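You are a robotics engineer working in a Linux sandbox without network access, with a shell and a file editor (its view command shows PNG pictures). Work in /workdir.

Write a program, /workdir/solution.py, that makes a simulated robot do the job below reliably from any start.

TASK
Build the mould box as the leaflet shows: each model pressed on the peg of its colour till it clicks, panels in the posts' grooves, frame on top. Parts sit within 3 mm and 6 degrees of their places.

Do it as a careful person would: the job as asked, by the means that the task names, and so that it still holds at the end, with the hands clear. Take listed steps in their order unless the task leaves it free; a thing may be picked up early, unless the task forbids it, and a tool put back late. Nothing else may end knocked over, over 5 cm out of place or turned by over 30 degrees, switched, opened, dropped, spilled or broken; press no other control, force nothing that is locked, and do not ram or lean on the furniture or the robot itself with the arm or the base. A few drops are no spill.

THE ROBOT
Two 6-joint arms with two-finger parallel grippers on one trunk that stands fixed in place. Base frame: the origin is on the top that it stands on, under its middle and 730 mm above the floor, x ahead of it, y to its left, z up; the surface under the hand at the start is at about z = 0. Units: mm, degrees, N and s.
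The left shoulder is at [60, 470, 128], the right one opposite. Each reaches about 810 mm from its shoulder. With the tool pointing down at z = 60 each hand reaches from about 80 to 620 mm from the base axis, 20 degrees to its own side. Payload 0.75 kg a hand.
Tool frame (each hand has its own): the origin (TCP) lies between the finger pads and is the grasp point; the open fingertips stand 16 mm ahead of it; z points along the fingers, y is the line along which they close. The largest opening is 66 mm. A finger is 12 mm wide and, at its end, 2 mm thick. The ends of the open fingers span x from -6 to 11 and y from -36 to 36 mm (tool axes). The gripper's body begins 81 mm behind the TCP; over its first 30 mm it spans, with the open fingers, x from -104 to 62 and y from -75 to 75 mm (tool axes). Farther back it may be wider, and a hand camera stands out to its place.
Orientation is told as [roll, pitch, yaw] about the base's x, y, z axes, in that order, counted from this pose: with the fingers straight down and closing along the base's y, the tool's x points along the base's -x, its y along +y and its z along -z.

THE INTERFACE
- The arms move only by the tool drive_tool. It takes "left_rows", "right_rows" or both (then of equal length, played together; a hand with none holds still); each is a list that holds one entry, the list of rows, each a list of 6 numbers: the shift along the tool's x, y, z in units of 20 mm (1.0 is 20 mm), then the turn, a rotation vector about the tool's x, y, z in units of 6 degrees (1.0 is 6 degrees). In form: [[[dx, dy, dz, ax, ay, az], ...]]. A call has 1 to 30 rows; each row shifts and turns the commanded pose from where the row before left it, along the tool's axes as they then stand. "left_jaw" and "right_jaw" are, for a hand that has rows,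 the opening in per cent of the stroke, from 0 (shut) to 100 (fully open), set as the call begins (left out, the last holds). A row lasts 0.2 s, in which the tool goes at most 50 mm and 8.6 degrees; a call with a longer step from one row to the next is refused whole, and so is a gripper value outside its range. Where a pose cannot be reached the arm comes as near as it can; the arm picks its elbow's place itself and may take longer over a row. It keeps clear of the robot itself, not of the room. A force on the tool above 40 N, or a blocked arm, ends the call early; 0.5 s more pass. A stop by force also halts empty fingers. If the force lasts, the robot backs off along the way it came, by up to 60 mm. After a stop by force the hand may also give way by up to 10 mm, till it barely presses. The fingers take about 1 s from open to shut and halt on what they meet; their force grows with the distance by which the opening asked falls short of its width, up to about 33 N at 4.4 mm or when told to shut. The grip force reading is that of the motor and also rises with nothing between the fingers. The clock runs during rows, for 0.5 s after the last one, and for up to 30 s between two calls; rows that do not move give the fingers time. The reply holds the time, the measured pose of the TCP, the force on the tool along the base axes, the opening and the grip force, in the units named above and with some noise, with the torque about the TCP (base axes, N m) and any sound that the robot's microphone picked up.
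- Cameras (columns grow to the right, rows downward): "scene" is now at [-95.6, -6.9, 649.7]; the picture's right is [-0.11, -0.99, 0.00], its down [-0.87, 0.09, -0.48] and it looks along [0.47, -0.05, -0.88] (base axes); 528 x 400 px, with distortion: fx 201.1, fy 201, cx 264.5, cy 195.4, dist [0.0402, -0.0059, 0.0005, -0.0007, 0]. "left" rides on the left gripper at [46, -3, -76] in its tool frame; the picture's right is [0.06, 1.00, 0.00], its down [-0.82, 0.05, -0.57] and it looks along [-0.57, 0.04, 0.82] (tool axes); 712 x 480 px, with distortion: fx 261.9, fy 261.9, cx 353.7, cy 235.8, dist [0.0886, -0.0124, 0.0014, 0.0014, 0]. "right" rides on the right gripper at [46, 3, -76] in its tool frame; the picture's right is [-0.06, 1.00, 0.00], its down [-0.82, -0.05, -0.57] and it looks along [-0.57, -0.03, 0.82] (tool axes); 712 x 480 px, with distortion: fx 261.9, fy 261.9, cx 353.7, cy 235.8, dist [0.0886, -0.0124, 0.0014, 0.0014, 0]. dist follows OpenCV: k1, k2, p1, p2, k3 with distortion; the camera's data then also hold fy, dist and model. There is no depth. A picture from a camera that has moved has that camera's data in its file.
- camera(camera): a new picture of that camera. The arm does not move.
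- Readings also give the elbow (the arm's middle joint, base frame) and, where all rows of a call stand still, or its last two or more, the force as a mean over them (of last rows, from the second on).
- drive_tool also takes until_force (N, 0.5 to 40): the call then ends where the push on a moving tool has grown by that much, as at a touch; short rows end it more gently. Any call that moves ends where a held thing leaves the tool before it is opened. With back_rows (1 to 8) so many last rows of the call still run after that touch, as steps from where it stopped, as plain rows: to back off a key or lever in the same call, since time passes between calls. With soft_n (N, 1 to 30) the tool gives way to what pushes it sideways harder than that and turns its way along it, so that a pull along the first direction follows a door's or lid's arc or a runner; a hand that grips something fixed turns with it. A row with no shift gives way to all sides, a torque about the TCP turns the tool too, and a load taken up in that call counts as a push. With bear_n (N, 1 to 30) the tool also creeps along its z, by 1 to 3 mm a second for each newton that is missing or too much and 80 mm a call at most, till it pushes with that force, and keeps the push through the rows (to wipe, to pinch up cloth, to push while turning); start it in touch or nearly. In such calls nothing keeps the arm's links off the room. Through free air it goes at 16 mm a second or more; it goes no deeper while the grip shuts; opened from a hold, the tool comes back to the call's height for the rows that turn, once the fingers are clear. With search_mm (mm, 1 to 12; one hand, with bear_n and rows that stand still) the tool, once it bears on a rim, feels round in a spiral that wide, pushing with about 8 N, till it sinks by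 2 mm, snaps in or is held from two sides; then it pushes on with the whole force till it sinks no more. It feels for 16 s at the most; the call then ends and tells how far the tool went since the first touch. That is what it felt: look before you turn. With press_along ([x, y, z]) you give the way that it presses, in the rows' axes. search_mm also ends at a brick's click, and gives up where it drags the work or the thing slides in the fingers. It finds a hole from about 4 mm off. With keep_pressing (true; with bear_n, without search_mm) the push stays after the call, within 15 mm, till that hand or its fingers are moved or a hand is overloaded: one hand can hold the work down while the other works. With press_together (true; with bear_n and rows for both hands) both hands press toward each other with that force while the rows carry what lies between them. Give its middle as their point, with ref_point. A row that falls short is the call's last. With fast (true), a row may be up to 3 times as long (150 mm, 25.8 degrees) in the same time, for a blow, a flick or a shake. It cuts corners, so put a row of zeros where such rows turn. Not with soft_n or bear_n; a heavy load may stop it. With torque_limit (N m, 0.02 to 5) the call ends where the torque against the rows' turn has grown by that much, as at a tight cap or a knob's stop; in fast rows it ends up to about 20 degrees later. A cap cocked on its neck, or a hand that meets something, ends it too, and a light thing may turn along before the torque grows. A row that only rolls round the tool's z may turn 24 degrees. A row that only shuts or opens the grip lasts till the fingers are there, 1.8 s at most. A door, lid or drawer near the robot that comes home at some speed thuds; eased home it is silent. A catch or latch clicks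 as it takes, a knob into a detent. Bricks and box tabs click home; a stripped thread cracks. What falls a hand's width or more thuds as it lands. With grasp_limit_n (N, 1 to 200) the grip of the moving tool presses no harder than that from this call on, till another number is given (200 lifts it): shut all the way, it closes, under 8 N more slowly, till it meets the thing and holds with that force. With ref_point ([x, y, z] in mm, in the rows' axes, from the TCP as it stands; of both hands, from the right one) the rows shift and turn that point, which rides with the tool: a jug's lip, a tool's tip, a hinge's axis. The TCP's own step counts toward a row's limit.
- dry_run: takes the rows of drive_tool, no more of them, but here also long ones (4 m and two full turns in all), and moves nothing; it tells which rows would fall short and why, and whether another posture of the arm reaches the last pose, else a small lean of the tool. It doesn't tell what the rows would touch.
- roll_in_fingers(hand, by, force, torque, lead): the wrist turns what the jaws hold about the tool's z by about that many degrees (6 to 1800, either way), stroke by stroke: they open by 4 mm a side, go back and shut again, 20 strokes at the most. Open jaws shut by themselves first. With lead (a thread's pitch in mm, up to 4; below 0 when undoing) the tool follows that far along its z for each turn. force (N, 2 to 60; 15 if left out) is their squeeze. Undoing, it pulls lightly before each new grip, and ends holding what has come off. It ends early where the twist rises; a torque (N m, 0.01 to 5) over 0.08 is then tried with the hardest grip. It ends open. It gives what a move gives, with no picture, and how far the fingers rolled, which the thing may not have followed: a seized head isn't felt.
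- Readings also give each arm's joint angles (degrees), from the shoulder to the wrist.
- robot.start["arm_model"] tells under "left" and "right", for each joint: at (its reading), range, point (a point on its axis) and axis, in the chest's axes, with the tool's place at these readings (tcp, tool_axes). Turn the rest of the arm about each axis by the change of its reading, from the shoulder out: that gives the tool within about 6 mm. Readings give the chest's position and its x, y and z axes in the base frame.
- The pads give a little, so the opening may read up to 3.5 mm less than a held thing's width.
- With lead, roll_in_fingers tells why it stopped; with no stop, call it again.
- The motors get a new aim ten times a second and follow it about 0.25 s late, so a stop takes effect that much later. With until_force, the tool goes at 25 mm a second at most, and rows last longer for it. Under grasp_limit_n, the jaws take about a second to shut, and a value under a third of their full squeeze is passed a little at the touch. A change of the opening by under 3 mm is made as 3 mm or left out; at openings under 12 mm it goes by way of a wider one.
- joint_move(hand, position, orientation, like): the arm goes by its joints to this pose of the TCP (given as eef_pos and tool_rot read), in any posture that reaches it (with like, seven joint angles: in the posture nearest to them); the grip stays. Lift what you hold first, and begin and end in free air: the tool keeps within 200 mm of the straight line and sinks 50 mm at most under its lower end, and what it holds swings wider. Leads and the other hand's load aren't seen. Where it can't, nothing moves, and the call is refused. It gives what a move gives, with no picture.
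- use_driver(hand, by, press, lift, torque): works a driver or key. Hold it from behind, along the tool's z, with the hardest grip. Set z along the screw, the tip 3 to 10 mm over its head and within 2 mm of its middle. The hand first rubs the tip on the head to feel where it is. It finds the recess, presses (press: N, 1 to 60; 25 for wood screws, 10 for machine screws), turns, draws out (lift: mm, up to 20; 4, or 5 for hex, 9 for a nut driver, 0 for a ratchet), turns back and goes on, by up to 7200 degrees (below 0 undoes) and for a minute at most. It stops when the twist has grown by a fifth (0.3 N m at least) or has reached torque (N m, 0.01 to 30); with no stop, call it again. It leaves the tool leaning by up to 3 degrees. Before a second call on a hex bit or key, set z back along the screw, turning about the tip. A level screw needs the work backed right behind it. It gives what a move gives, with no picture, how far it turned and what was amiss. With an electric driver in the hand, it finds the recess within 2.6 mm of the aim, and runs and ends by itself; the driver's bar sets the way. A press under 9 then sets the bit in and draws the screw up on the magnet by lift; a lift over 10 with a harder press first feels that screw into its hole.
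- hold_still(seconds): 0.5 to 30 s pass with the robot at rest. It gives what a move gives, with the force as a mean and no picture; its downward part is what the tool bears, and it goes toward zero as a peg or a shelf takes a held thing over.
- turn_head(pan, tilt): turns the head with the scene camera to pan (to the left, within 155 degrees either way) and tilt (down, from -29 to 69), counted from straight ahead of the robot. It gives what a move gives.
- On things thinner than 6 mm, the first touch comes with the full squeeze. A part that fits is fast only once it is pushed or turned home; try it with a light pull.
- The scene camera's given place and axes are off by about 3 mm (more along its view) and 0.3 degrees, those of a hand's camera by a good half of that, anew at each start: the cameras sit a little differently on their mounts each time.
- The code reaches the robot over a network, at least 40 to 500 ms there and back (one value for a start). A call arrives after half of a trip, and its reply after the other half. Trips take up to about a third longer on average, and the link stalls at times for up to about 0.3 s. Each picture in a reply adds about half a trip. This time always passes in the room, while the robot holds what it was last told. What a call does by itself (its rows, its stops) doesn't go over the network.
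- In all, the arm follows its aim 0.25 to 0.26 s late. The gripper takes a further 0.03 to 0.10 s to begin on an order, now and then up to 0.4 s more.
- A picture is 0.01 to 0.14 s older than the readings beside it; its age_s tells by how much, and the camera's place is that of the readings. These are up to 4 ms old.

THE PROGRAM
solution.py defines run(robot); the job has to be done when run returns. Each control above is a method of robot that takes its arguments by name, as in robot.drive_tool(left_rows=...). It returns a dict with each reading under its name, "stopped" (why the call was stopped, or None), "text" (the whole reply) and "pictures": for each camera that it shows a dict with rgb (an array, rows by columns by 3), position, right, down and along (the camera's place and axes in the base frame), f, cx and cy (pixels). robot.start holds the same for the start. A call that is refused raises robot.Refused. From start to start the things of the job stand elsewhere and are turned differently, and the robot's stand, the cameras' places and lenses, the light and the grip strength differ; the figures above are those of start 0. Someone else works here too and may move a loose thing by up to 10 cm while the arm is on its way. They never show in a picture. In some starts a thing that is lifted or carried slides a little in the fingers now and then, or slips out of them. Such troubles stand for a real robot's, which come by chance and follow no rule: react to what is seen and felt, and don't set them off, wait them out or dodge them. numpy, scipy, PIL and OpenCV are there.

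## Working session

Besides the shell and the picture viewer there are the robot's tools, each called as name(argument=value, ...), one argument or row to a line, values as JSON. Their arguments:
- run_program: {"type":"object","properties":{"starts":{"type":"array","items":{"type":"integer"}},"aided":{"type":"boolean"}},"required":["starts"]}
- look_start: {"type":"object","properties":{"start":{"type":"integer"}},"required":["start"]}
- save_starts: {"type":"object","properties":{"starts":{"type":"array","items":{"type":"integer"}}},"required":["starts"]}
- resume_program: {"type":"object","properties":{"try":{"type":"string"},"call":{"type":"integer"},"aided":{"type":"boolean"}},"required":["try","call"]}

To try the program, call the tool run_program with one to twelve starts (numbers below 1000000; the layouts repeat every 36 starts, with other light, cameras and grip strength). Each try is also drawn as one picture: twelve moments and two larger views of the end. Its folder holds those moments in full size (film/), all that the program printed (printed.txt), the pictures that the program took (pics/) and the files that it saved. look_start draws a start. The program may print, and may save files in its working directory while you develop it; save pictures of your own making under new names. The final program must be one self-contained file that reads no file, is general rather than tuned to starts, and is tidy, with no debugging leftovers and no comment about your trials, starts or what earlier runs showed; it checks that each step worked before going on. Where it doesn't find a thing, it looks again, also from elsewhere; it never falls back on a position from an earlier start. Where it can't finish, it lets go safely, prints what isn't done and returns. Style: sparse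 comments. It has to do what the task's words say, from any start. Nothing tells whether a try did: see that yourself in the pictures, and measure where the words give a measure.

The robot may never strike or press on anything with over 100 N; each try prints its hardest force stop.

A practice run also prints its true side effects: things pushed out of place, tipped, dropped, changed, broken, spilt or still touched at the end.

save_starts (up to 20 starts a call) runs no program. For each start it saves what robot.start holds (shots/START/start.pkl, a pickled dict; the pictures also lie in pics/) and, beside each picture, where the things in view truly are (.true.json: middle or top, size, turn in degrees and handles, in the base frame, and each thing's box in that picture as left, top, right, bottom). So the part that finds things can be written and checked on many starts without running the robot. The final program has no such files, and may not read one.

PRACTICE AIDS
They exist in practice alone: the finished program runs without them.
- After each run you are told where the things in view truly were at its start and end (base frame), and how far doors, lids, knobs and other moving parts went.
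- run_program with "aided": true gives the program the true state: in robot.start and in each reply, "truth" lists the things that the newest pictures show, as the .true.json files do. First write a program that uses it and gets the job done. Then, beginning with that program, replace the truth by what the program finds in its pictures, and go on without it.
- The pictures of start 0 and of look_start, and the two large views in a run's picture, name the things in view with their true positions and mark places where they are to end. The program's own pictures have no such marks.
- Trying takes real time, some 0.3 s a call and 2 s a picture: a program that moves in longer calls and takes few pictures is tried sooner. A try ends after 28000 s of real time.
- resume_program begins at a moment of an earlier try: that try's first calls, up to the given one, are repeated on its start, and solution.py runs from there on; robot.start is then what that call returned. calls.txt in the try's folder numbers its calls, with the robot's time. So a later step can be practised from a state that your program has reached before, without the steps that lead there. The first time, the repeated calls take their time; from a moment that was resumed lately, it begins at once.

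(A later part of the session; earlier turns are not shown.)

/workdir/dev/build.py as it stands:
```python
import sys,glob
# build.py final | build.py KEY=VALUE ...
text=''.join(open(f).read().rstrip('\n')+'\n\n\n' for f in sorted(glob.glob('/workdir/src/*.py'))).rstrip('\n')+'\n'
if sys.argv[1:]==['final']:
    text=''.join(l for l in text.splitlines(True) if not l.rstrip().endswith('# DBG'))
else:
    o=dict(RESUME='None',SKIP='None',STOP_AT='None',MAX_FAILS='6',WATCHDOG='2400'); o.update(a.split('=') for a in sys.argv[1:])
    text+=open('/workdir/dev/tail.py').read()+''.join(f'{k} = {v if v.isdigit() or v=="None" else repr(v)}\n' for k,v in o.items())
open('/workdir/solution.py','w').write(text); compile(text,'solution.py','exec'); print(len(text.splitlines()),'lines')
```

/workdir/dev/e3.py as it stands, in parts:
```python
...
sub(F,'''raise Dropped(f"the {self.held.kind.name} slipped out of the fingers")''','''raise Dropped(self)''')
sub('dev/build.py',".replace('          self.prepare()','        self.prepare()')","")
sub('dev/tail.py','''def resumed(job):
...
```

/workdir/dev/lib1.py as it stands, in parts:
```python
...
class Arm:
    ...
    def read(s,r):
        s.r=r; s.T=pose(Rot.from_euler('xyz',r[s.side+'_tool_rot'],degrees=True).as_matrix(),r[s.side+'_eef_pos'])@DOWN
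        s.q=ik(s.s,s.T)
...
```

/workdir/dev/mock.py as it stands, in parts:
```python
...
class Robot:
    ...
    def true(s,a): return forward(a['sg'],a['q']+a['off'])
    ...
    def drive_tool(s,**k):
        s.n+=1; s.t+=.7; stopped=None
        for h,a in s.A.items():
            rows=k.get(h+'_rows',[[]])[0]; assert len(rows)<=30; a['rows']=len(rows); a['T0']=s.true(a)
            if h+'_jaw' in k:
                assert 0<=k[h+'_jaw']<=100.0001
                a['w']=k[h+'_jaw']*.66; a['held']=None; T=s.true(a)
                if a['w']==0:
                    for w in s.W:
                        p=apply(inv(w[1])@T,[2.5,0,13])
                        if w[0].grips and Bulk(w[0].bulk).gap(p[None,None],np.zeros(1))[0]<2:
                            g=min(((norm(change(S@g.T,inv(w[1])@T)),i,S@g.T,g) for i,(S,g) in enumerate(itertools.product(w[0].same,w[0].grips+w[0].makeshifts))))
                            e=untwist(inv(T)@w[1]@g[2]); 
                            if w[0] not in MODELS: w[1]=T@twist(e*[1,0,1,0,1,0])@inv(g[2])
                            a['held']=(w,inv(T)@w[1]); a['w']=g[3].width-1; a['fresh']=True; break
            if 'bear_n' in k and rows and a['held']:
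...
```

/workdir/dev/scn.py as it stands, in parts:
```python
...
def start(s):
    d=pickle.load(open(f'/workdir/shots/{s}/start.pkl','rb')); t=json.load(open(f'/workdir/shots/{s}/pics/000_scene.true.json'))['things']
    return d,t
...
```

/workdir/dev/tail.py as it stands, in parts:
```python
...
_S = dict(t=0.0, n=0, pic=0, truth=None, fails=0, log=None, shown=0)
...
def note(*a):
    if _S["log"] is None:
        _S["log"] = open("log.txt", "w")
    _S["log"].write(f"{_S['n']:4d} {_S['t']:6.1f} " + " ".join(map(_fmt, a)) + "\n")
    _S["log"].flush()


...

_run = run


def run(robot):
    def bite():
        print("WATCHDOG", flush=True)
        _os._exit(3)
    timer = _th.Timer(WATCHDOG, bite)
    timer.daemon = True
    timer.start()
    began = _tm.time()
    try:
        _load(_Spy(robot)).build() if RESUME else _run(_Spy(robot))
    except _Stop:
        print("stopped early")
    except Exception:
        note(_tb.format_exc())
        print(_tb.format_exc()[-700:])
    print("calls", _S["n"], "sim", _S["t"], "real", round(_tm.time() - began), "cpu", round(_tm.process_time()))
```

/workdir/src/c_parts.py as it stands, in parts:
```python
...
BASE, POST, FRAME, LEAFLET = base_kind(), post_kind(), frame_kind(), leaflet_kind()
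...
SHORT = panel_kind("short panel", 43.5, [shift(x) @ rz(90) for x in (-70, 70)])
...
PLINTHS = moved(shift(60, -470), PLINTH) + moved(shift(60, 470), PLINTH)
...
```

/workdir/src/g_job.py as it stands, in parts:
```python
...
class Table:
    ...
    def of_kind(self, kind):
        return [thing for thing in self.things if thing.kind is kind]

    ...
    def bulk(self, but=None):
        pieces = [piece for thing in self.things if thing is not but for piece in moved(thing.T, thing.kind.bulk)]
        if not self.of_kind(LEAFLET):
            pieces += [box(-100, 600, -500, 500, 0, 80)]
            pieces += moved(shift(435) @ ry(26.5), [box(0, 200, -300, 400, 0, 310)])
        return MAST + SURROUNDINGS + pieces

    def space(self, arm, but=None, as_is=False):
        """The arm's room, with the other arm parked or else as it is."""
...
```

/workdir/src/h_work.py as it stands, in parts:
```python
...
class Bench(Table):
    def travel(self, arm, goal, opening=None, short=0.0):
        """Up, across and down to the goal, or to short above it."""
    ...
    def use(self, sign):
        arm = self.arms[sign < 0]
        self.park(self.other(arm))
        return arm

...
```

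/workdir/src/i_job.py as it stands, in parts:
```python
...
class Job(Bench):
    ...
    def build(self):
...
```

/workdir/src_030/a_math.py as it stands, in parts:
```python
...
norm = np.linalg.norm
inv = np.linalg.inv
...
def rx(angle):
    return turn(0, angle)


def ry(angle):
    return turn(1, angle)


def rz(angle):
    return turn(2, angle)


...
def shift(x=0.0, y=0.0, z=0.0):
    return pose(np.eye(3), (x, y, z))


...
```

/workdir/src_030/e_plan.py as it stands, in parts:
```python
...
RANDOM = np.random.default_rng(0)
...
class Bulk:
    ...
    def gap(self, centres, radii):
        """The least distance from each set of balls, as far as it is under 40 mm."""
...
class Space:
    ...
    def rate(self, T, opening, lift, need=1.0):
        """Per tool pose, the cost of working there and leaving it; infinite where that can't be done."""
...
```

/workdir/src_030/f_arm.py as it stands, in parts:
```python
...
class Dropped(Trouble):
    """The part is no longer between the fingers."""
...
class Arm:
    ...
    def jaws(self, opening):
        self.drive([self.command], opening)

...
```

```bash
cd /workdir; python3 - <<'EOF'
p='dev/tail.py'; s=open(p).read()
s=s.replace('''_run = run
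''','''_deliver = Job.deliver


def _lay_over(self, arm, carry):
    """Recovery practice: the last post or short panel is let go tilted, low over a free place."""
    thing, kind = arm.held, _S.get("practice")
    if thing.kind is kind and sum(t.seat is None for t in self.of_kind(kind)) == 1:
        _S["practice"] = None
        cells = np.array([(x, y, 20.0) for x in range(130, 420, 30) for y in range(-300, 310, 30)])
        gaps = Bulk(self.bulk(thing) + PLINTHS).gap(cells[:, None], np.array([1.0]))
        cells = cells[gaps > min(85, np.sort(gaps)[-12])]
        tilts = [ry(32), ry(-32), rx(32), rx(-32)] if kind is POST else [rx(22), rx(-22)]
        goals = np.array([shift(x, y, 14) @ rz(a + 17) @ t for x, y, _ in cells for a in range(0, 360, 45) for t in tilts])
        costs = self.space(self.use(arm.sign)).rate(goals @ inv(thing.local), 50, 40)
        if np.isfinite(costs.min()):
            goal = goals[(costs + RANDOM.random(len(costs))).argmin()]
            note("PRACTICE", kind.name, goal[:3, 3])
            print("practice: laying the", kind.name, "over")
            self.travel(arm, goal @ inv(thing.local))
            arm.held = None
            arm.jaws(50)
            arm.held = thing
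            raise Dropped(arm)
    return _deliver(self, arm, carry)


Job.deliver = _lay_over
_run = run
''')
s=s.replace('''    began = _tm.time()
''','''    began = _tm.time()
    _at = np.array(robot.start["pictures"]["left"]["position"])
    if PRACTICE and min(norm(_at - p) for p in ([293.3, 97.9, 288.6], [295.2, 91.4, 289.3], [305.1, 37.0, 288.8])) > 1.5:
        _S["practice"] = [POST, SHORT][int(abs(_at[0]) + abs(_at[1])) % 2] if PRACTICE == 1 else [POST, SHORT][PRACTICE - 2]
''')
open(p,'w').write(s)
p='dev/build.py'; s=open(p).read()
s=s.replace("WATCHDOG='2400')","WATCHDOG='2400',PRACTICE='0')")
open(p,'w').write(s)
EOF
python3 dev/build.py MAX_FAILS=14 WATCHDOG=540 PRACTICE=2; (timeout -s INT 400 python3 dev/mock.py 17 > /tmp/m17.txt 2>&1 &) ; sleep 4; python3 dev/build.py MAX_FAILS=14 WATCHDOG=540 PRACTICE=3;  timeout -s INT 400 python3 dev/mock.py 20 m > /tmp/m20.txt 2>&1; sleep 5; cat /tmp/m17.txt /tmp/m20.txt
```

```text
2207 lines
2207 lines
matmul: Input operand 1 has a mismatch in its core dimension 0, with gufunc signature (n?,k),(k,m?)->(n?,m?) (size 4 is different from 0)
BUG rkdir/solution.py", line 1966, in advance
    self.deliver(self.pick(thing, carry), carry)
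    ~~~~~~~~~~~~^^^^^^^^^^^^^^^^^^^^^^^^^^^^^^^^
  File "/workdir/solution.py", line 2166, in _lay_over
    costs = self.space(self.use(arm.sign)).rate(goals @ inv(thing.local), 50, 40)
                                                ~~~~~~^~~~~~~~~~~~~~~~~~
ValueError: matmul: Input operand 1 has a mismatch in its core dimension 0, with gufunc signature (n?,k),(k,m?)->(n?,m?) (size 4 is different from 0)

The mould box is built.
calls 373 sim 898.6 real 165 cpu 154
post 0.1; post 0.0; post 0.2; post 0.3; short panel 0.0; short panel 0.0; long panel 0.2; long panel 0.2; frame 0.0; buoy 0.1; cask 0.2; capstan 0.1; MOCK move post [-1.02 21.57]
the capstan won't go into its place as it is held
matmul: Input operand 1 has a mismatch in its core dimension 0, with gufunc signature (n?,k),(k,m?)->(n?,m?) (size 4 is different from 0)
BUG rkdir/solution.py", line 1966, in advance
    self.deliver(self.pick(thing, carry), carry)
    ~~~~~~~~~~~~^^^^^^^^^^^^^^^^^^^^^^^^^^^^^^^^
  File "/workdir/solution.py", line 2166, in _lay_over
    costs = self.space(self.use(arm.sign)).rate(goals @ inv(thing.local), 50, 40)
                                                ~~~~~~^~~~~~~~~~~~~~~~~~
ValueError: matmul: Input operand 1 has a mismatch in its core dimension 0, with gufunc signature (n?,k),(k,m?)->(n?,m?) (size 4 is different from 0)

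MOCK move frame [-20.89  56.47]
the frame isn't where it was
The mould box is built.
calls 474 sim 1090.9 real 229 cpu 224
post 0.0; post 0.7; post 0.1; post 0.2; short panel 0.2; short panel 0.0; long panel 0.1; long panel 0.3; frame 0.3; buoy 0.2; cask 0.1; capstan 0.3; 
```

```bash
cd /workdir; python3 - <<'EOF'
p='dev/tail.py'; s=open(p).read()
s=s.replace("np.array([1.0]))\n        cells = cells[gaps > min(85, np.sort(gaps)[-12])]","np.array([60.0]))\n        cells = cells[gaps >= min(25, np.sort(gaps)[-12])]")
open(p,'w').write(s)
p='dev/mock.py'; s=open(p).read()
s=s.replace("""                a['w']=k[h+'_jaw']*.66; a['held']=None; T=s.true(a)
""","""                if a['held'] and k[h+'_jaw']*.66==50 and a['held'][0][0] in (POST,SHORT):
                    w=a['held'][0]; w[1]=shift(*w[1][:2,3])@rz(s.rng.random()*360)@w[0].rests[-1]; print('MOCK laid over')
                a['w']=k[h+'_jaw']*.66; a['held']=None; T=s.true(a)
""")
open(p,'w').write(s)
EOF
python3 dev/build.py MAX_FAILS=14 WATCHDOG=540 PRACTICE=2; (timeout -s INT 400 python3 dev/mock.py 17 > /tmp/m17.txt 2>&1 &) ; sleep 4; python3 dev/build.py MAX_FAILS=14 WATCHDOG=540 PRACTICE=3;  timeout -s INT 400 python3 dev/mock.py 20 > /tmp/m20.txt 2>&1; sleep 15; cat /tmp/m17.txt /tmp/m20.txt
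```

```text
2207 lines
2207 lines
The mould box is built.
calls 370 sim 887.6 real 177 cpu 166
post 0.2; post 0.6; post 0.0; post 0.1; short panel 0.0; short panel 0.2; long panel 0.0; long panel 0.5; frame 0.1; buoy 0.2; cask 0.2; capstan 0.2; 
```

```bash
cd /workdir; sleep 20; cat /tmp/m17.txt; grep -n "PRACT\|TROUBLE" /tmp/mock17/log.txt /tmp/mock20/log.txt; tail -3 /tmp/mock17/log.txt; sed -n 1,120p src/e_plan.py
```

```text
practice: laying the post over
MOCK laid over
the post slipped out of the fingers
The mould box is built.
calls 434 sim 1035.9 real 212 cpu 203
post 0.2; post 0.1; post 0.1; post 0.2; short panel 0.2; short panel 0.0; long panel 0.2; long panel 0.1; frame 0.1; buoy 0.1; cask 0.2; capstan 0.1; /tmp/mock17/log.txt:547: 242  569.8 PRACTICE post [130. -90.  14.]
/tmp/mock17/log.txt:552: 245  579.5 !! TROUBLE Dropped the post slipped out of the fingers
 433 1030.2 fit 150 seated frame 0.79 1366 [317.7  -77.84  68.4 ] [ 0.33 -1.24  0.26  0.1   0.01 -0.02]
 434 1035.9    . r 25 [ 299.9 -470.1  219.9] F [0 0 0] w 29.00  
 434 1035.9    . short [ 0.01  0.01 -0.03  0.    0.01 -0.02] way [-1 -1  1 -1 -1  1] cart [ 0.09  0.05  0.08  0.   -0.    0.03]
# ---------------------------------------------------------------- planning

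RELAY = 4.0  # the cost of setting a part down, or passing it to the other hand, on the way
BACKED = shift(z=-32)  # where the hand stands for its last look before a grip
RANDOM = np.random.default_rng(0)
MID_AIR = np.array([pose(R, RANDOM.uniform((230, -110, 190), (370, 110, 280)))
                    for R in Rotation.from_quat(RANDOM.normal(size=(3000, 4))).as_matrix()])


class Trouble(Exception):
    """A step didn't come out as it should."""


class Bulk:
    def __init__(self, pieces):
        T = np.array([piece[0] for piece in pieces])
        self.axes, self.centre = T[:, :3, :3], T[:, :3, 3]
        self.half, self.round = np.array([piece[1] for piece in pieces]), np.array([piece[2] for piece in pieces])
        self.extent = np.einsum("kij,kj->ki", abs(self.axes), self.half + self.round[:, None] * [1, 1, 0])

    def gap(self, centres, radii):
        """The least distance from each set of balls, as far as it is under 40 mm."""
        low, high = centres.min((0, 1)) - radii.max() - 40, centres.max((0, 1)) + radii.max() + 40
        k = ((self.centre + self.extent > low) & (self.centre - self.extent < high)).all(1)
        if not k.any():
            return np.full(len(centres), 40.0)
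        out = abs((centres.reshape(-1, 3) - self.centre[k, None]) @ self.axes[k]) - self.half[k, None]
        side = np.hypot(np.maximum(out[..., 0], 0), np.maximum(out[..., 1], 0)) - self.round[k, None]
        side += np.minimum(out[..., :2].max(-1), 0)
        d = np.hypot(np.maximum(side, 0), np.maximum(out[..., 2], 0)) + np.minimum(np.maximum(side, out[..., 2]), 0)
        return np.minimum((d.min(0).reshape(centres.shape[:2]) - radii).min(1), 40)


def line(sign, A, B):
    """Joint angles along the straight way from A to B."""
    d = change(A, B)
    n = int(max(norm(d[:3]) / 8, norm(d[3:]) / 3)) + 1
    return inverse(sign, np.array([nudge(A, d * t) for t in np.linspace(0, 1, n + 1)]))


def lifted(T, heights):
    raised = np.repeat(T[None], len(heights), 0)
    raised[:, 2, 3] += heights
    return raised


def hand_at(T, opening):
    balls = hand_balls(opening)
    return np.c_[apply(T, balls[:, :3]), balls[:, 3]]


def limb_at(sign, q, opening):
    return np.vstack([np.c_[arm_balls(sign, q)], hand_at(forward(sign, q), opening)])


def gap_between(balls, others):
    return (cdist(balls[:, :3], others[:, :3]) - balls[:, 3:] - others[:, 3]).min()


class Space:
    """The room that one arm has among the given bulk."""

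    def __init__(self, arm, bulk):
        self.sign, self.shunned, self.offsets = arm.sign, arm.shunned, arm.offsets
        self.round_hand, self.round_arm, self.keep_out = Bulk(bulk + PLINTHS), Bulk(bulk), Bulk(KEEP_OUT)

    def room(self, q, opening, load=None):
        """Per posture, the gap to the nearest thing and the gap to the table."""
        balls = hand_balls(opening) if load is None else np.vstack([hand_balls(opening), load])
        T = forward(self.sign, q)
        hand, (arm, radii) = apply(T, balls[:, :3]), arm_balls(self.sign, q)
        own = norm(apply(T, BODY[::2, :3])[:, :, None] - arm[:, None, :5], axis=-1) - radii[:5] - BODY[::2, 3:]
        gaps = [self.round_hand.gap(hand, balls[:, 3]), self.round_arm.gap(arm[:, 1:], radii[1:]), own.min((1, 2))]
        return np.min(gaps + [self.allowance(q, opening) + 9], 0), (hand[..., 2] - balls[:, 3]).min(1)

    def allowance(self, q, opening):
        """Per posture, about how far the hand is from where the robot refuses to take it."""
        balls = hand_balls(opening)
        return self.keep_out.gap(apply(forward(self.sign, q - self.offsets), balls[:, :3]), balls[:, 3])

    def spare(self, q):
        """Degrees to the nearest joint limit or shunned posture."""
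        apart = [norm((q - other) * [1, 1, 1, 0.4, 0.6, 0.3], axis=-1) - 15 for other in self.shunned]
        return np.min([within_limits(q)] + apart, 0)

    def rate(self, T, opening, lift, need=1.0):
        """Per tool pose, the cost of working there and leaving it; infinite where that can't be done."""
        ways = [shift(z=height) @ T for height in np.linspace(0, lift, 4)] + [T @ BACKED]
        q = inverse(self.sign, np.stack(ways, 1))
        spare, cost = self.spare(q).min(1), np.full(len(T), np.inf)
        good = (spare > 0) & (T[:, 2, 2] < -0.45) & (abs(T[:, 2, 1]) < 0.3)
        if good.any():
            gap, height = (value.reshape(-1, 5).min(1) for value in self.room(q[good].reshape(-1, 6), opening))
            lean, roll = np.degrees(np.arccos(np.minimum(-T[good, 2, 2], 1))), np.degrees(np.arcsin(T[good, 2, 1]))
            sums = (lean / 50) ** 2 + (roll / 12) ** 2 + 3 * np.maximum(0, 1 - (gap - need) / 12) ** 2
            sums += np.maximum(0, 1 - spare[good] / 12) ** 2 + (np.maximum(0, 62 - q[good, 0, 2]) / 20) ** 2
            sums += 5 * np.maximum(0, 1 - self.allowance(q[good, 0], opening) / 12) ** 2
            cost[good] = np.where((gap > need) & (height > 0.3), sums, np.inf)
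        return cost

    def awkwardness(self, T):
        """Per tool pose in mid air, the cost of the posture; and the postures there and backed off."""
        q = inverse(self.sign, np.stack([T, T @ BACKED], 1))
        spare = self.spare(q).min(1)
        cost = 3 * np.maximum(0, 1 - spare / 30) ** 2 + (1 + T[:, 2, 2]) ** 2 / 2 + (q[:, 0, 3] / 150) ** 2
        return np.where(spare > 6, cost, np.inf), q

    def above(self, T, opening):
        """The pose straight over T from which to travel."""
        column = lifted(T, np.linspace(0, np.clip(185 - T[2, 3], 0, 150), 12))
        q = inverse(self.sign, column)
        gap = self.room(q, opening)[0]
        good = (within_limits(q) > -2) & (gap >= min(gap[0], 10) - 3)
        good[0] = True
        return column[len(good) - 1 if good.all() else good.argmin() - 1]

    def route(self, a, b, opening, load):
        """Postures to pass, from a to b, that keep the arm and its load clear."""
        at_ends = np.minimum(*self.room(np.array([a, b]), opening, load)) - 2
        ends = forward(self.sign, np.array([a, b]))[:, :3, 3]
```

```bash
cd /workdir; sed -i 's/\[rx(22), rx(-22)\]/[rx(15), rx(-15)]/' dev/tail.py; python3 dev/build.py MAX_FAILS=12 WATCHDOG=3000 PRACTICE=1; cp -r src src_031
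```

```text
2207 lines
```

run_program(
  starts=[108,111,123,125,127,128,131,132,133,135,136,137],
  aided=true,
)

```text
start 108: the program ran to its end; ended at 1213 s after 429 calls; force stops 0; side effects: none; picture: runs/032_start108/film.png
truly, at the start (base frame, mm): mould base middle [295.0, -51.0, 12.0], turned -107.0 degrees; corner post middle [412.0, 218.0, 36.0], turned -131.0 degrees; corner post middle [104.0, 114.0, 36.0], turned 111.0 degrees; corner post middle [209.0, 325.0, 36.0], turned -107.0 degrees; corner post middle [428.0, 334.0, 36.0], turned -104.0 degrees; short side panel middle [246.0, 246.0, 34.0], turned -115.0 degrees; short side panel middle [278.0, 231.0, 34.0], turned -115.0 degrees; long side panel middle [311.0, 216.0, 34.0], turned -115.0 degrees; long side panel middle [344.0, 201.0, 34.0], turned -115.0 degrees; tie frame middle [349.0, -316.0, 6.0], turned -82.0 degrees; model buoy middle [184.0, -221.0, 13.0], turned 39.0 degrees; model cask middle [149.0, 61.0, 11.0], turned 116.0 degrees; model capstan middle [175.0, -289.0, 12.0], turned -34.0 degrees; slotted block middle [295.0, 223.0, 11.0], turned -115.0 degrees; mould box leaflet middle [555.0, 44.0, 133.0], turned -92.0 degrees; silicone tub middle [600.0, -320.0, 65.0], turned -90.0 degrees
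truly, at the end (base frame, mm): mould base middle [294.0, -50.0, 12.0], turned -107.0 degrees; corner post middle [225.0, -102.0, 42.0], turned 164.0 degrees; corner post middle [321.0, -132.0, 42.0], turned -107.0 degrees; corner post middle [363.0, 2.0, 42.0], turned -17.0 degrees; corner post middle [267.0, 32.0, 42.0], turned 73.0 degrees; short side panel middle [316.0, 17.0, 42.0], turned 163.0 degrees; short side panel middle [273.0, -117.0, 42.0], turned -17.0 degrees; long side panel middle [246.0, -35.0, 42.0], turned 72.0 degrees; long side panel middle [342.0, -65.0, 42.0], turned -107.0 degrees; tie frame middle [295.0, -51.0, 74.0], turned 73.0 degrees; model buoy middle [305.0, -14.0, 36.0], turned 149.0 degrees; model cask middle [294.0, -50.0, 34.0], turned -96.0 degrees; model capstan middle [283.0, -87.0, 34.0], turned -63.0 degrees; lamp mast middle [285.0, 540.0, 27.0], turned -90.0 degrees; anchor windlass middle [365.0, 535.0, 12.0], turned -104.0 degrees; tug funnel middle [340.0, 610.0, 20.0], turned -90.0 degrees
the long panel has missed a groove
The mould box is built.
calls 429 sim 1213.2 real 1514 cpu 130

start 111: the program ran to its end; ended at 1055 s after 398 calls; force stops 0; side effects: none; picture: runs/032_start111/film.png
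truly, at the start (base frame, mm): mould base middle [326.0, -18.0, 12.0], turned -15.0 degrees; corner post middle [223.0, 230.0, 36.0], turned 134.0 degrees; corner post middle [165.0, -78.0, 36.0], turned 128.0 degrees; corner post middle [150.0, 213.0, 36.0], turned 68.0 degrees; corner post middle [264.0, 293.0, 36.0], turned -28.0 degrees; short side panel middle [302.0, 186.0, 34.0], turned -73.0 degrees; short side panel middle [337.0, 197.0, 34.0], turned -73.0 degrees; long side panel middle [371.0, 208.0, 34.0], turned -73.0 degrees; long side panel middle [405.0, 218.0, 34.0], turned -73.0 degrees; tie frame middle [408.0, -266.0, 6.0], turned -105.0 degrees; model buoy middle [126.0, -183.0, 13.0], turned 117.0 degrees; model cask middle [156.0, -376.0, 11.0], turned 123.0 degrees; model capstan middle [284.0, -275.0, 12.0], turned 91.0 degrees; slotted block middle [354.0, 202.0, 11.0], turned -73.0 degrees; mould box leaflet middle [617.0, 0.0, 133.0], turned -89.0 degrees; silicone tub middle [650.0, -370.0, 65.0], turned -90.0 degrees
truly, at the end (base frame, mm): mould base middle [326.0, -18.0, 12.0], turned -15.0 degrees; corner post middle [245.0, -48.0, 42.0], turned 165.0 degrees; corner post middle [380.0, -84.0, 42.0], turned -105.0 degrees; corner post middle [406.0, 13.0, 42.0], turned -15.0 degrees; corner post middle [270.0, 48.0, 42.0], turned 75.0 degrees; short side panel middle [393.0, -36.0, 42.0], turned -105.0 degrees; short side panel middle [258.0, 0.0, 42.0], turned 75.0 degrees; long side panel middle [312.0, -66.0, 42.0], turned 165.0 degrees; long side panel middle [338.0, 31.0, 42.0], turned -14.0 degrees; tie frame middle [326.0, -17.0, 74.0], turned -15.0 degrees; model cask middle [326.0, -18.0, 34.0], turned -179.0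 degrees; model capstan middle [362.0, -27.0, 34.0], turned -45.0 degrees; lamp mast middle [335.0, 490.0, 27.0], turned -90.0 degrees; tug funnel middle [320.0, 565.0, 20.0], turned -90.0 degrees; wheelhouse roof middle [245.0, 475.0, 9.0], turned -100.0 degrees; tug funnel middle [390.0, 560.0, 20.0], turned -90.0 degrees
The mould box is built.
calls 398 sim 1054.5 real 1415 cpu 192

start 123: the program ran to its end; ended at 920 s after 345 calls; force stops 0; side effects: none; picture: runs/032_start123/film.png
truly, at the start (base frame, mm): mould base middle [298.0, -27.0, 12.0], turned 95.0 degrees; corner post middle [220.0, 363.0, 36.0], turned -178.0 degrees; corner post middle [48.0, 284.0, 36.0], turned -80.0 degrees; corner post middle [94.0, -18.0, 36.0], turned 88.0 degrees; corner post middle [175.0, 79.0, 36.0], turned 177.0 degrees; short side panel middle [319.0, 201.0, 34.0], turned -88.0 degrees; short side panel middle [355.0, 203.0, 34.0], turned -88.0 degrees; long side panel middle [391.0, 204.0, 34.0], turned -88.0 degrees; long side panel middle [427.0, 205.0, 34.0], turned -88.0 degrees; tie frame middle [87.0, -223.0, 6.0], turned 166.0 degrees; model buoy middle [159.0, -96.0, 13.0], turned -51.0 degrees; model cask middle [373.0, -236.0, 11.0], turned 115.0 degrees; model capstan middle [242.0, -413.0, 12.0], turned -50.0 degrees; silicone tub middle [600.0, -370.0, 65.0], turned -90.0 degrees; silicone tub middle [600.0, -470.0, 65.0], turned -90.0 degrees; mould box leaflet middle [543.0, -96.0, 133.0], turned -89.0 degrees
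truly, at the end (base frame, mm): mould base middle [298.0, -27.0, 12.0], turned 95.0 degrees; corner post middle [342.0, 48.0, 42.0], turned 5.0 degrees; corner post middle [242.0, 40.0, 42.0], turned 95.0 degrees; corner post middle [253.0, -100.0, 42.0], turned -175.0 degrees; corner post middle [354.0, -92.0, 42.0], turned -85.0 degrees; short side panel middle [304.0, -96.0, 42.0], turned 5.0 degrees; long side panel middle [348.0, -22.0, 42.0], turned 95.0 degrees; long side panel middle [248.0, -31.0, 42.0], turned -86.0 degrees; tie frame middle [298.0, -27.0, 74.0], turned -85.0 degrees; model buoy middle [301.0, -64.0, 36.0], turned -59.0 degrees; model cask middle [298.0, -27.0, 34.0], turned -175.0 degrees; model capstan middle [295.0, 11.0, 34.0], turned 170.0 degrees; lamp mast middle [285.0, 490.0, 27.0], turned -90.0 degrees; tug funnel middle [270.0, 565.0, 20.0], turned -90.0 degrees; anchor windlass middle [365.0, 485.0, 12.0], turned -104.0 degrees; tug funnel middle [340.0, 560.0, 20.0], turned -90.0 degrees
The mould box is built.
calls 345 sim 920.1 real 1174 cpu 120

start 125: the program ran to its end; ended at 1411 s after 476 calls; force stops 0; side effects: none; picture: runs/032_start125/film.png
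truly, at the start (base frame, mm): mould base middle [318.0, -77.0, 12.0], turned -76.0 degrees; corner post middle [291.0, 128.0, 36.0], turned -118.0 degrees; corner post middle [213.0, 70.0, 36.0], turned -35.0 degrees; corner post middle [427.0, 96.0, 36.0], turned -61.0 degrees; corner post middle [142.0, 246.0, 36.0], turned -109.0 degrees; short side panel middle [312.0, 225.0, 34.0], turned -71.0 degrees; short side panel middle [346.0, 237.0, 34.0], turned -71.0 degrees; long side panel middle [380.0, 249.0, 34.0], turned -71.0 degrees; long side panel middle [414.0, 260.0, 34.0], turned -71.0 degrees; tie frame middle [277.0, -357.0, 6.0], turned -128.0 degrees; model buoy middle [17.0, -335.0, 13.0], turned 8.0 degrees; model cask middle [156.0, -124.0, 11.0], turned 127.0 degrees; model capstan middle [147.0, -51.0, 12.0], turned -176.0 degrees; slotted block middle [363.0, 243.0, 11.0], turned -71.0 degrees; mould box leaflet middle [567.0, -41.0, 133.0], turned -90.0 degrees; silicone tub middle [600.0, -320.0, 65.0], turned -90.0 degrees
truly, at the end (base frame, mm): mould base middle [317.0, -75.0, 12.0], turned -76.0 degrees; corner post middle [349.0, 5.0, 42.0], turned 14.0 degrees; corner post middle [383.0, -131.0, 42.0], turned -77.0 degrees; corner post middle [285.0, -155.0, 42.0], turned -166.0 degrees; corner post middle [252.0, -19.0, 42.0], turned 104.0 degrees; short side panel middle [334.0, -143.0, 42.0], turned 15.0 degrees; long side panel middle [366.0, -63.0, 42.0], turned -76.0 degrees; long side panel middle [268.0, -87.0, 42.0], turned 103.0 degrees; tie frame middle [318.0, -75.0, 74.0], turned -76.0 degrees; model buoy middle [308.0, -38.0, 36.0], turned -47.0 degrees; model cask middle [317.0, -75.0, 34.0], turned -79.0 degrees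; model capstan middle [326.0, -112.0, 34.0], turned -20.0 degrees; lamp mast middle [285.0, 540.0, 27.0], turned -90.0 degrees; anchor windlass middle [365.0, 535.0, 12.0], turned -104.0 degrees; wheelhouse roof middle [195.0, 525.0, 9.0], turned -100.0 degrees; tug funnel middle [270.0, 615.0, 20.0], turned -90.0 degrees
practice: laying the post over
the post slipped out of the fingers
no way to bring the post to its place
The mould box is built.
calls 476 sim 1410.4 real 1758 cpu 183

start 127: the program ran to its end; ended at 1236 s after 509 calls; force stops 0; side effects: none; picture: runs/032_start127/film.png
truly, at the start (base frame, mm): mould base middle [375.0, -16.0, 12.0], turned -137.0 degrees; corner post middle [258.0, 356.0, 36.0], turned 61.0 degrees; corner post middle [117.0, 191.0, 36.0], turned 148.0 degrees; corner post middle [483.0, 225.0, 36.0], turned 25.0 degrees; corner post middle [106.0, 306.0, 36.0], turned -118.0 degrees; short side panel middle [275.0, 194.0, 34.0], turned -83.0 degrees; short side panel middle [310.0, 198.0, 34.0], turned -83.0 degrees; long side panel middle [346.0, 202.0, 34.0], turned -83.0 degrees; long side panel middle [382.0, 206.0, 34.0], turned -83.0 degrees; tie frame middle [403.0, -309.0, 6.0], turned 84.0 degrees; model buoy middle [208.0, -63.0, 13.0], turned -8.0 degrees; model cask middle [113.0, -52.0, 11.0], turned 48.0 degrees; model capstan middle [117.0, -256.0, 12.0], turned 15.0 degrees; slotted block middle [328.0, 200.0, 11.0], turned -83.0 degrees; mould box leaflet middle [620.0, -29.0, 133.0], turned -91.0 degrees; silicone tub middle [650.0, -320.0, 65.0], turned -90.0 degrees
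truly, at the end (base frame, mm): mould base middle [374.0, -15.0, 12.0], turned -138.0 degrees; corner post middle [393.0, 69.0, 42.0], turned 42.0 degrees; corner post middle [356.0, -100.0, 42.0], turned -138.0 degrees; corner post middle [460.0, -5.0, 42.0], turned -47.0 degrees; corner post middle [288.0, -25.0, 42.0], turned 132.0 degrees; short side panel middle [322.0, -63.0, 42.0], turned -48.0 degrees; short side panel middle [427.0, 32.0, 42.0], turned 132.0 degrees; long side panel middle [408.0, -52.0, 42.0], turned -137.0 degrees; long side panel middle [341.0, 22.0, 42.0], turned -138.0 degrees; tie frame middle [374.0, -16.0, 74.0], turned 42.0 degrees; model buoy middle [403.0, 10.0, 36.0], turned 47.0 degrees; model cask middle [374.0, -15.0, 34.0], turned 35.0 degrees; model capstan middle [346.0, -41.0, 34.0], turned 178.0 degrees; lamp mast middle [335.0, 540.0, 27.0], turned -90.0 degrees; wheelhouse roof middle [245.0, 525.0, 9.0], turned -100.0 degrees; tug funnel middle [320.0, 615.0, 20.0], turned -90.0 degrees
the buoy won't go into its place as it is held
practice: laying the short panel over
the short panel slipped out of the fingers
The mould box is built.
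calls 509 sim 1236.5 real 1587 cpu 165

start 128: the program ran to its end; ended at 1412 s after 516 calls; force stops 0; side effects: none; picture: runs/032_start128/film.png
truly, at the start (base frame, mm): mould base middle [373.0, -89.0, 12.0], turned 67.0 degrees; corner post middle [260.0, 82.0, 36.0], turned -69.0 degrees; corner post middle [207.0, -58.0, 36.0], turned -112.0 degrees; corner post middle [196.0, 119.0, 36.0], turned -165.0 degrees; corner post middle [308.0, 111.0, 36.0], turned 12.0 degrees; short side panel middle [298.0, 191.0, 34.0], turned -89.0 degrees; short side panel middle [334.0, 192.0, 34.0], turned -89.0 degrees; long side panel middle [370.0, 192.0, 34.0], turned -89.0 degrees; long side panel middle [406.0, 193.0, 34.0], turned -89.0 degrees; tie frame middle [362.0, -370.0, 6.0], turned 48.0 degrees; model buoy middle [213.0, -431.0, 13.0], turned -67.0 degrees; model cask middle [123.0, -76.0, 11.0], turned -145.0 degrees; model capstan middle [143.0, -200.0, 12.0], turned -53.0 degrees; slotted block middle [352.0, 192.0, 11.0], turned -89.0 degrees; mould box leaflet middle [601.0, -63.0, 133.0], turned -92.0 degrees; silicone tub middle [650.0, -370.0, 65.0], turned -90.0 degrees
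truly, at the end (base frame, mm): mould base middle [373.0, -89.0, 12.0], turned 68.0 degrees; corner post middle [300.0, -135.0, 42.0], turned 158.0 degrees; corner post middle [446.0, -43.0, 42.0], turned -22.0 degrees; corner post middle [353.0, -5.0, 42.0], turned 67.0 degrees; corner post middle [392.0, -173.0, 42.0], turned -112.0 degrees; short side panel middle [346.0, -154.0, 42.0], turned 158.0 degrees; short side panel middle [400.0, -24.0, 42.0], turned 158.0 degrees; long side panel middle [419.0, -109.0, 42.0], turned -112.0 degrees; long side panel middle [326.0, -70.0, 42.0], turned 67.0 degrees; tie frame middle [372.0, -90.0, 74.0], turned -112.0 degrees; model buoy middle [358.0, -124.0, 36.0], turned -96.0 degrees; model cask middle [373.0, -89.0, 34.0], turned 158.0 degrees; model capstan middle [387.0, -54.0, 34.0], turned -113.0 degrees; lamp mast middle [335.0, 490.0, 27.0], turned -90.0 degrees; wheelhouse roof middle [245.0, 475.0, 9.0], turned -100.0 degrees; tug funnel middle [320.0, 565.0, 20.0], turned -90.0 degrees
practice: laying the short panel over
the short panel slipped out of the fingers
The mould box is built.
calls 516 sim 1412.2 real 1861 cpu 192

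start 131: the program ran to its end; ended at 959 s after 380 calls; force stops 0; side effects: none; picture: runs/032_start131/film.png
truly, at the start (base frame, mm): mould base middle [180.0, 30.0, 12.0], turned -92.0 degrees; corner post middle [186.0, 217.0, 36.0], turned 59.0 degrees; corner post middle [363.0, 16.0, 36.0], turned 2.0 degrees; corner post middle [66.0, 217.0, 36.0], turned -167.0 degrees; corner post middle [181.0, 371.0, 36.0], turned 125.0 degrees; short side panel middle [289.0, 202.0, 34.0], turned -62.0 degrees; short side panel middle [321.0, 218.0, 34.0], turned -62.0 degrees; long side panel middle [353.0, 235.0, 34.0], turned -62.0 degrees; long side panel middle [385.0, 252.0, 34.0], turned -62.0 degrees; tie frame middle [292.0, -319.0, 6.0], turned 7.0 degrees; model buoy middle [370.0, -47.0, 13.0], turned -59.0 degrees; model cask middle [115.0, -176.0, 11.0], turned 82.0 degrees; model capstan middle [262.0, -217.0, 12.0], turned -171.0 degrees; slotted block middle [337.0, 227.0, 11.0], turned -62.0 degrees; mould box leaflet middle [553.0, -45.0, 133.0], turned -89.0 degrees; silicone tub middle [600.0, -320.0, 65.0], turned -90.0 degrees
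truly, at the end (base frame, mm): mould base middle [179.0, 30.0, 12.0], turned -92.0 degrees; corner post middle [231.0, 98.0, 42.0], turned -2.0 degrees; corner post middle [227.0, -42.0, 42.0], turned -92.0 degrees; corner post middle [127.0, -39.0, 42.0], turned 178.0 degrees; corner post middle [132.0, 102.0, 42.0], turned 88.0 degrees; short side panel middle [177.0, -41.0, 42.0], turned -2.0 degrees; short side panel middle [182.0, 100.0, 42.0], turned 178.0 degrees; long side panel middle [229.0, 28.0, 42.0], turned -91.0 degrees; long side panel middle [129.0, 31.0, 42.0], turned -92.0 degrees; tie frame middle [179.0, 30.0, 74.0], turned 88.0 degrees; model buoy middle [181.0, 68.0, 36.0], turned -91.0 degrees; model cask middle [179.0, 30.0, 34.0], turned -5.0 degrees; model capstan middle [178.0, -8.0, 34.0], turned -47.0 degrees; lamp mast middle [285.0, 540.0, 27.0], turned -90.0 degrees; anchor windlass middle [365.0, 535.0, 12.0], turned -104.0 degrees; wheelhouse roof middle [195.0, 525.0, 9.0], turned -100.0 degrees
practice: laying the post over
the post slipped out of the fingers
The mould box is built.
calls 380 sim 958.9 real 1293 cpu 132

start 132: the program ran to its end; ended at 1446 s after 474 calls; force stops 0; side effects: none; picture: runs/032_start132/film.png
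truly, at the start (base frame, mm): mould base middle [300.0, -63.0, 12.0], turned 96.0 degrees; corner post middle [415.0, 36.0, 36.0], turned 119.0 degrees; corner post middle [460.0, -37.0, 36.0], turned -167.0 degrees; corner post middle [210.0, 282.0, 36.0], turned 26.0 degrees; corner post middle [134.0, 348.0, 36.0], turned -57.0 degrees; short side panel middle [294.0, 159.0, 34.0], turned -102.0 degrees; short side panel middle [330.0, 152.0, 34.0], turned -102.0 degrees; long side panel middle [365.0, 145.0, 34.0], turned -102.0 degrees; long side panel middle [400.0, 138.0, 34.0], turned -102.0 degrees; tie frame middle [271.0, -375.0, 6.0], turned -58.0 degrees; model buoy middle [107.0, -142.0, 13.0], turned -151.0 degrees; model cask middle [144.0, -67.0, 11.0], turned 96.0 degrees; model capstan middle [170.0, -165.0, 12.0], turned -168.0 degrees; slotted block middle [347.0, 149.0, 11.0], turned -102.0 degrees; mould box leaflet middle [615.0, -54.0, 133.0], turned -88.0 degrees; model paint pot middle [662.0, 306.0, 24.0], turned -78.0 degrees
truly, at the end (base frame, mm): mould base middle [300.0, -63.0, 12.0], turned 96.0 degrees; corner post middle [258.0, -138.0, 42.0], turned -174.0 degrees; corner post middle [357.0, -128.0, 42.0], turned -84.0 degrees; corner post middle [343.0, 12.0, 42.0], turned 6.0 degrees; corner post middle [243.0, 2.0, 42.0], turned 96.0 degrees; short side panel middle [293.0, 7.0, 42.0], turned -175.0 degrees; short side panel middle [409.0, -225.0, 3.0], turned 153.0 degrees; long side panel middle [251.0, -68.0, 42.0], turned 96.0 degrees; long side panel middle [350.0, -58.0, 42.0], turned -84.0 degrees; tie frame middle [271.0, -375.0, 6.0], turned -58.0 degrees; model buoy middle [304.0, -100.0, 36.0], turned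 -40.0 degrees; model cask middle [300.0, -63.0, 34.0], turned 157.0 degrees; model capstan middle [297.0, -25.0, 34.0], turned 110.0 degrees; lamp mast middle [335.0, 490.0, 27.0], turned -90.0 degrees; tug funnel middle [320.0, 565.0, 20.0], turned -90.0 degrees; wheelhouse roof middle [245.0, 475.0, 9.0], turned -100.0 degrees
the capstan doesn't lie as it did
practice: laying the short panel over
the short panel slipped out of the fingers
no short panel is in sight
no short panel is in sight
no short panel is in sight
no short panel is in sight
no short panel is in sight
no short panel is in sight
no short panel is in sight
no way to bring the short panel to its place
no way to bring the short panel to its place
no way to bring the short panel to its place
stopped early
calls 474 sim 1445.0 real 1858 cpu 362

start 133: the program ran to its end; ended at 1105 s after 386 calls; force stops 0; side effects: none; picture: runs/032_start133/film.png
truly, at the start (base frame, mm): mould base middle [342.0, -31.0, 12.0], turned -81.0 degrees; corner post middle [122.0, 307.0, 36.0], turned 43.0 degrees; corner post middle [434.0, 221.0, 36.0], turned -31.0 degrees; corner post middle [375.0, 252.0, 36.0], turned 70.0 degrees; corner post middle [168.0, 14.0, 36.0], turned -102.0 degrees; short side panel middle [216.0, 160.0, 34.0], turned -90.0 degrees; short side panel middle [252.0, 160.0, 34.0], turned -90.0 degrees; long side panel middle [288.0, 159.0, 34.0], turned -90.0 degrees; long side panel middle [324.0, 159.0, 34.0], turned -90.0 degrees; tie frame middle [427.0, -416.0, 6.0], turned 126.0 degrees; model buoy middle [263.0, -275.0, 13.0], turned -162.0 degrees; model cask middle [203.0, -206.0, 11.0], turned 57.0 degrees; model capstan middle [162.0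, -136.0, 12.0], turned -36.0 degrees; slotted block middle [270.0, 159.0, 11.0], turned -90.0 degrees; mould box leaflet middle [618.0, -52.0, 133.0], turned -89.0 degrees; model paint pot middle [662.0, 306.0, 24.0], turned -78.0 degrees
truly, at the end (base frame, mm): mould base middle [342.0, -30.0, 12.0], turned -81.0 degrees; corner post middle [281.0, 31.0, 42.0], turned 99.0 degrees; corner post middle [303.0, -108.0, 42.0], turned -171.0 degrees; corner post middle [379.0, 47.0, 42.0], turned 9.0 degrees; corner post middle [403.0, -92.0, 42.0], turned -81.0 degrees; short side panel middle [353.0, -100.0, 42.0], turned -171.0 degrees; short side panel middle [330.0, 39.0, 42.0], turned -171.0 degrees; long side panel middle [292.0, -38.0, 42.0], turned 99.0 degrees; long side panel middle [391.0, -22.0, 42.0], turned -80.0 degrees; tie frame middle [341.0, -30.0, 74.0], turned 99.0 degrees; model buoy middle [336.0, 7.0, 36.0], turned 137.0 degrees; model cask middle [342.0, -30.0, 34.0], turned 173.0 degrees; model capstan middle [348.0, -68.0, 34.0], turned -36.0 degrees; lamp mast middle [335.0, 490.0, 27.0], turned -90.0 degrees; tug funnel middle [320.0, 565.0, 20.0], turned -90.0 degrees; wheelhouse roof middle [245.0, 475.0, 9.0], turned -100.0 degrees
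the buoy isn't where it was
The mould box is built.
calls 386 sim 1105.0 real 1356 cpu 149

start 135: the program ran to its end; ended at 1310 s after 443 calls; force stops 0; side effects: none; picture: runs/032_start135/film.png
truly, at the start (base frame, mm): mould base middle [311.0, -5.0, 12.0], turned 134.0 degrees; corner post middle [140.0, -137.0, 36.0], turned -137.0 degrees; corner post middle [103.0, 18.0, 36.0], turned 62.0 degrees; corner post middle [158.0, 106.0, 36.0], turned -44.0 degrees; corner post middle [269.0, 402.0, 36.0], turned -172.0 degrees; short side panel middle [332.0, 259.0, 34.0], turned -95.0 degrees; short side panel middle [368.0, 256.0, 34.0], turned -95.0 degrees; long side panel middle [404.0, 252.0, 34.0], turned -95.0 degrees; long side panel middle [440.0, 249.0, 34.0], turned -95.0 degrees; tie frame middle [324.0, -240.0, 6.0], turned 150.0 degrees; model buoy middle [67.0, -293.0, 13.0], turned 38.0 degrees; model cask middle [140.0, -225.0, 11.0], turned -85.0 degrees; model capstan middle [224.0, -380.0, 12.0], turned 7.0 degrees; slotted block middle [386.0, 254.0, 11.0], turned -95.0 degrees; mould box leaflet middle [567.0, -26.0, 133.0], turned -89.0 degrees; silicone tub middle [600.0, -320.0, 65.0], turned -90.0 degrees
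truly, at the end (base frame, mm): mould base middle [311.0, -5.0, 12.0], turned 134.0 degrees; corner post middle [226.0, 10.0, 42.0], turned 134.0 degrees; corner post middle [325.0, -89.0, 42.0], turned -135.0 degrees; corner post middle [396.0, -19.0, 42.0], turned -46.0 degrees; corner post middle [298.0, 80.0, 42.0], turned 45.0 degrees; short side panel middle [262.0, 45.0, 42.0], turned -136.0 degrees; short side panel middle [361.0, -54.0, 42.0], turned -135.0 degrees; long side panel middle [347.0, 31.0, 42.0], turned -45.0 degrees; long side panel middle [275.0, -39.0, 42.0], turned 135.0 degrees; tie frame middle [311.0, -5.0, 74.0], turned 135.0 degrees; model buoy middle [338.0, -32.0, 36.0], turned -47.0 degrees; model cask middle [311.0, -5.0, 34.0], turned -150.0 degrees; model capstan middle [285.0, 22.0, 34.0], turned 171.0 degrees; lamp mast middle [285.0, 540.0, 27.0], turned -90.0 degrees; anchor windlass middle [365.0, 535.0, 12.0], turned -104.0 degrees; wheelhouse roof middle [195.0, 525.0, 9.0], turned -100.0 degrees
practice: laying the short panel over
the short panel slipped out of the fingers
no short panel is in sight
no way to bring the short panel to its place
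the short panel isn't where it seemed to be
no way to bring the short panel to its place
the short panel doesn't lie as it did
no way to bring the short panel to its place
no way to bring the short panel to its place
the short panel isn't where it seemed to be
The mould box is built.
calls 443 sim 1309.6 real 1744 cpu 240

start 136: the program ran to its end; ended at 1105 s after 424 calls; force stops 0; side effects: none; picture: runs/032_start136/film.png
truly, at the start (base frame, mm): mould base middle [219.0, 17.0, 12.0], turned 137.0 degrees; corner post middle [284.0, 435.0, 36.0], turned -72.0 degrees; corner post middle [191.0, 243.0, 36.0], turned -75.0 degrees; corner post middle [61.0, 310.0, 36.0], turned -178.0 degrees; corner post middle [159.0, 287.0, 36.0], turned 150.0 degrees; short side panel middle [295.0, 233.0, 34.0], turned -99.0 degrees; short side panel middle [330.0, 227.0, 34.0], turned -99.0 degrees; long side panel middle [366.0, 222.0, 34.0], turned -99.0 degrees; long side panel middle [402.0, 217.0, 34.0], turned -99.0 degrees; tie frame middle [261.0, -357.0, 6.0], turned -166.0 degrees; model buoy middle [398.0, -115.0, 13.0], turned -141.0 degrees; model cask middle [333.0, -183.0, 11.0], turned 76.0 degrees; model capstan middle [107.0, -213.0, 12.0], turned 129.0 degrees; slotted block middle [348.0, 225.0, 11.0], turned -99.0 degrees; mould box leaflet middle [560.0, 56.0, 133.0], turned -90.0 degrees; model paint pot middle [612.0, 356.0, 24.0], turned -78.0 degrees
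truly, at the end (base frame, mm): mould base middle [219.0, 17.0, 12.0], turned 137.0 degrees; corner post middle [202.0, 101.0, 42.0], turned 47.0 degrees; corner post middle [237.0, -68.0, 42.0], turned -133.0 degrees; corner post middle [305.0, 6.0, 42.0], turned -43.0 degrees; corner post middle [134.0, 28.0, 42.0], turned 137.0 degrees; short side panel middle [270.0, -31.0, 42.0], turned -133.0 degrees; short side panel middle [167.0, 65.0, 42.0], turned -133.0 degrees; long side panel middle [254.0, 53.0, 42.0], turned -43.0 degrees; long side panel middle [185.0, -20.0, 42.0], turned 137.0 degrees; tie frame middle [219.0, 16.0, 74.0], turned -43.0 degrees; model buoy middle [247.0, -9.0, 36.0], turned -29.0 degrees; model cask middle [219.0, 17.0, 34.0], turned -148.0 degrees; model capstan middle [191.0, 43.0, 34.0], turned -24.0 degrees; lamp mast middle [285.0, 540.0, 27.0], turned -90.0 degrees; anchor windlass middle [365.0, 535.0, 12.0], turned -104.0 degrees; wheelhouse roof middle [195.0, 525.0, 9.0], turned -100.0 degrees
practice: laying the post over
the post slipped out of the fingers
the frame isn't where it was
The mould box is built.
calls 424 sim 1104.5 real 1410 cpu 157

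start 137: the program ran to its end; ended at 1341 s after 452 calls; force stops 1, the hardest at 48 N; side effects: none; picture: runs/032_start137/film.png
truly, at the start (base frame, mm): mould base middle [269.0, -74.0, 12.0], turned -89.0 degrees; corner post middle [433.0, -160.0, 36.0], turned -34.0 degrees; corner post middle [430.0, -34.0, 36.0], turned -24.0 degrees; corner post middle [140.0, -46.0, 36.0], turned -50.0 degrees; corner post middle [245.0, 310.0, 36.0], turned 36.0 degrees; short side panel middle [308.0, 101.0, 34.0], turned -55.0 degrees; short side panel middle [337.0, 122.0, 34.0], turned -55.0 degrees; long side panel middle [367.0, 143.0, 34.0], turned -55.0 degrees; long side panel middle [396.0, 164.0, 34.0], turned -55.0 degrees; tie frame middle [353.0, -333.0, 6.0], turned -77.0 degrees; model buoy middle [158.0, -297.0, 13.0], turned 127.0 degrees; model cask middle [118.0, -358.0, 11.0], turned -79.0 degrees; model capstan middle [383.0, -34.0, 12.0], turned -71.0 degrees; slotted block middle [352.0, 132.0, 11.0], turned -55.0 degrees; mould box leaflet middle [569.0, -60.0, 133.0], turned -90.0 degrees; silicone tub middle [600.0, -370.0, 65.0], turned -90.0 degrees
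truly, at the end (base frame, mm): mould base middle [270.0, -73.0, 12.0], turned -89.0 degrees; corner post middle [221.0, -144.0, 42.0], turned -178.0 degrees; corner post middle [319.0, -2.0, 42.0], turned 1.0 degrees; corner post middle [321.0, -142.0, 42.0], turned -89.0 degrees; corner post middle [219.0, -4.0, 42.0], turned 91.0 degrees; short side panel middle [271.0, -143.0, 42.0], turned 1.0 degrees; short side panel middle [269.0, -3.0, 42.0], turned -179.0 degrees; long side panel middle [320.0, -72.0, 42.0], turned 91.0 degrees; long side panel middle [220.0, -74.0, 42.0], turned -89.0 degrees; tie frame middle [270.0, -74.0, 74.0], turned 91.0 degrees; model buoy middle [269.0, -35.0, 36.0], turned 136.0 degrees; model cask middle [270.0, -73.0, 34.0], turned 137.0 degrees; model capstan middle [270.0, -111.0, 34.0], turned -28.0 degrees; lamp mast middle [285.0, 490.0, 27.0], turned -90.0 degrees; anchor windlass middle [365.0, 485.0, 12.0], turned -104.0 degrees; tug funnel middle [340.0, 560.0, 20.0], turned -90.0 degrees
no way to bring the post to its place
the post isn't where it seemed to be
practice: laying the short panel over
the short panel slipped out of the fingers
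the right arm was stopped: stopped in row 5 (right hand): the force on the tool passed its limit at 48 N (the readings are from after the stop); the commanded pose is now the measured one
no way to bring the short panel to its place
no way to bring the short panel to its place
no way to bring the short panel to its place
The mould box is built.
calls 452 sim 1340.8 real 1793 cpu 230
```

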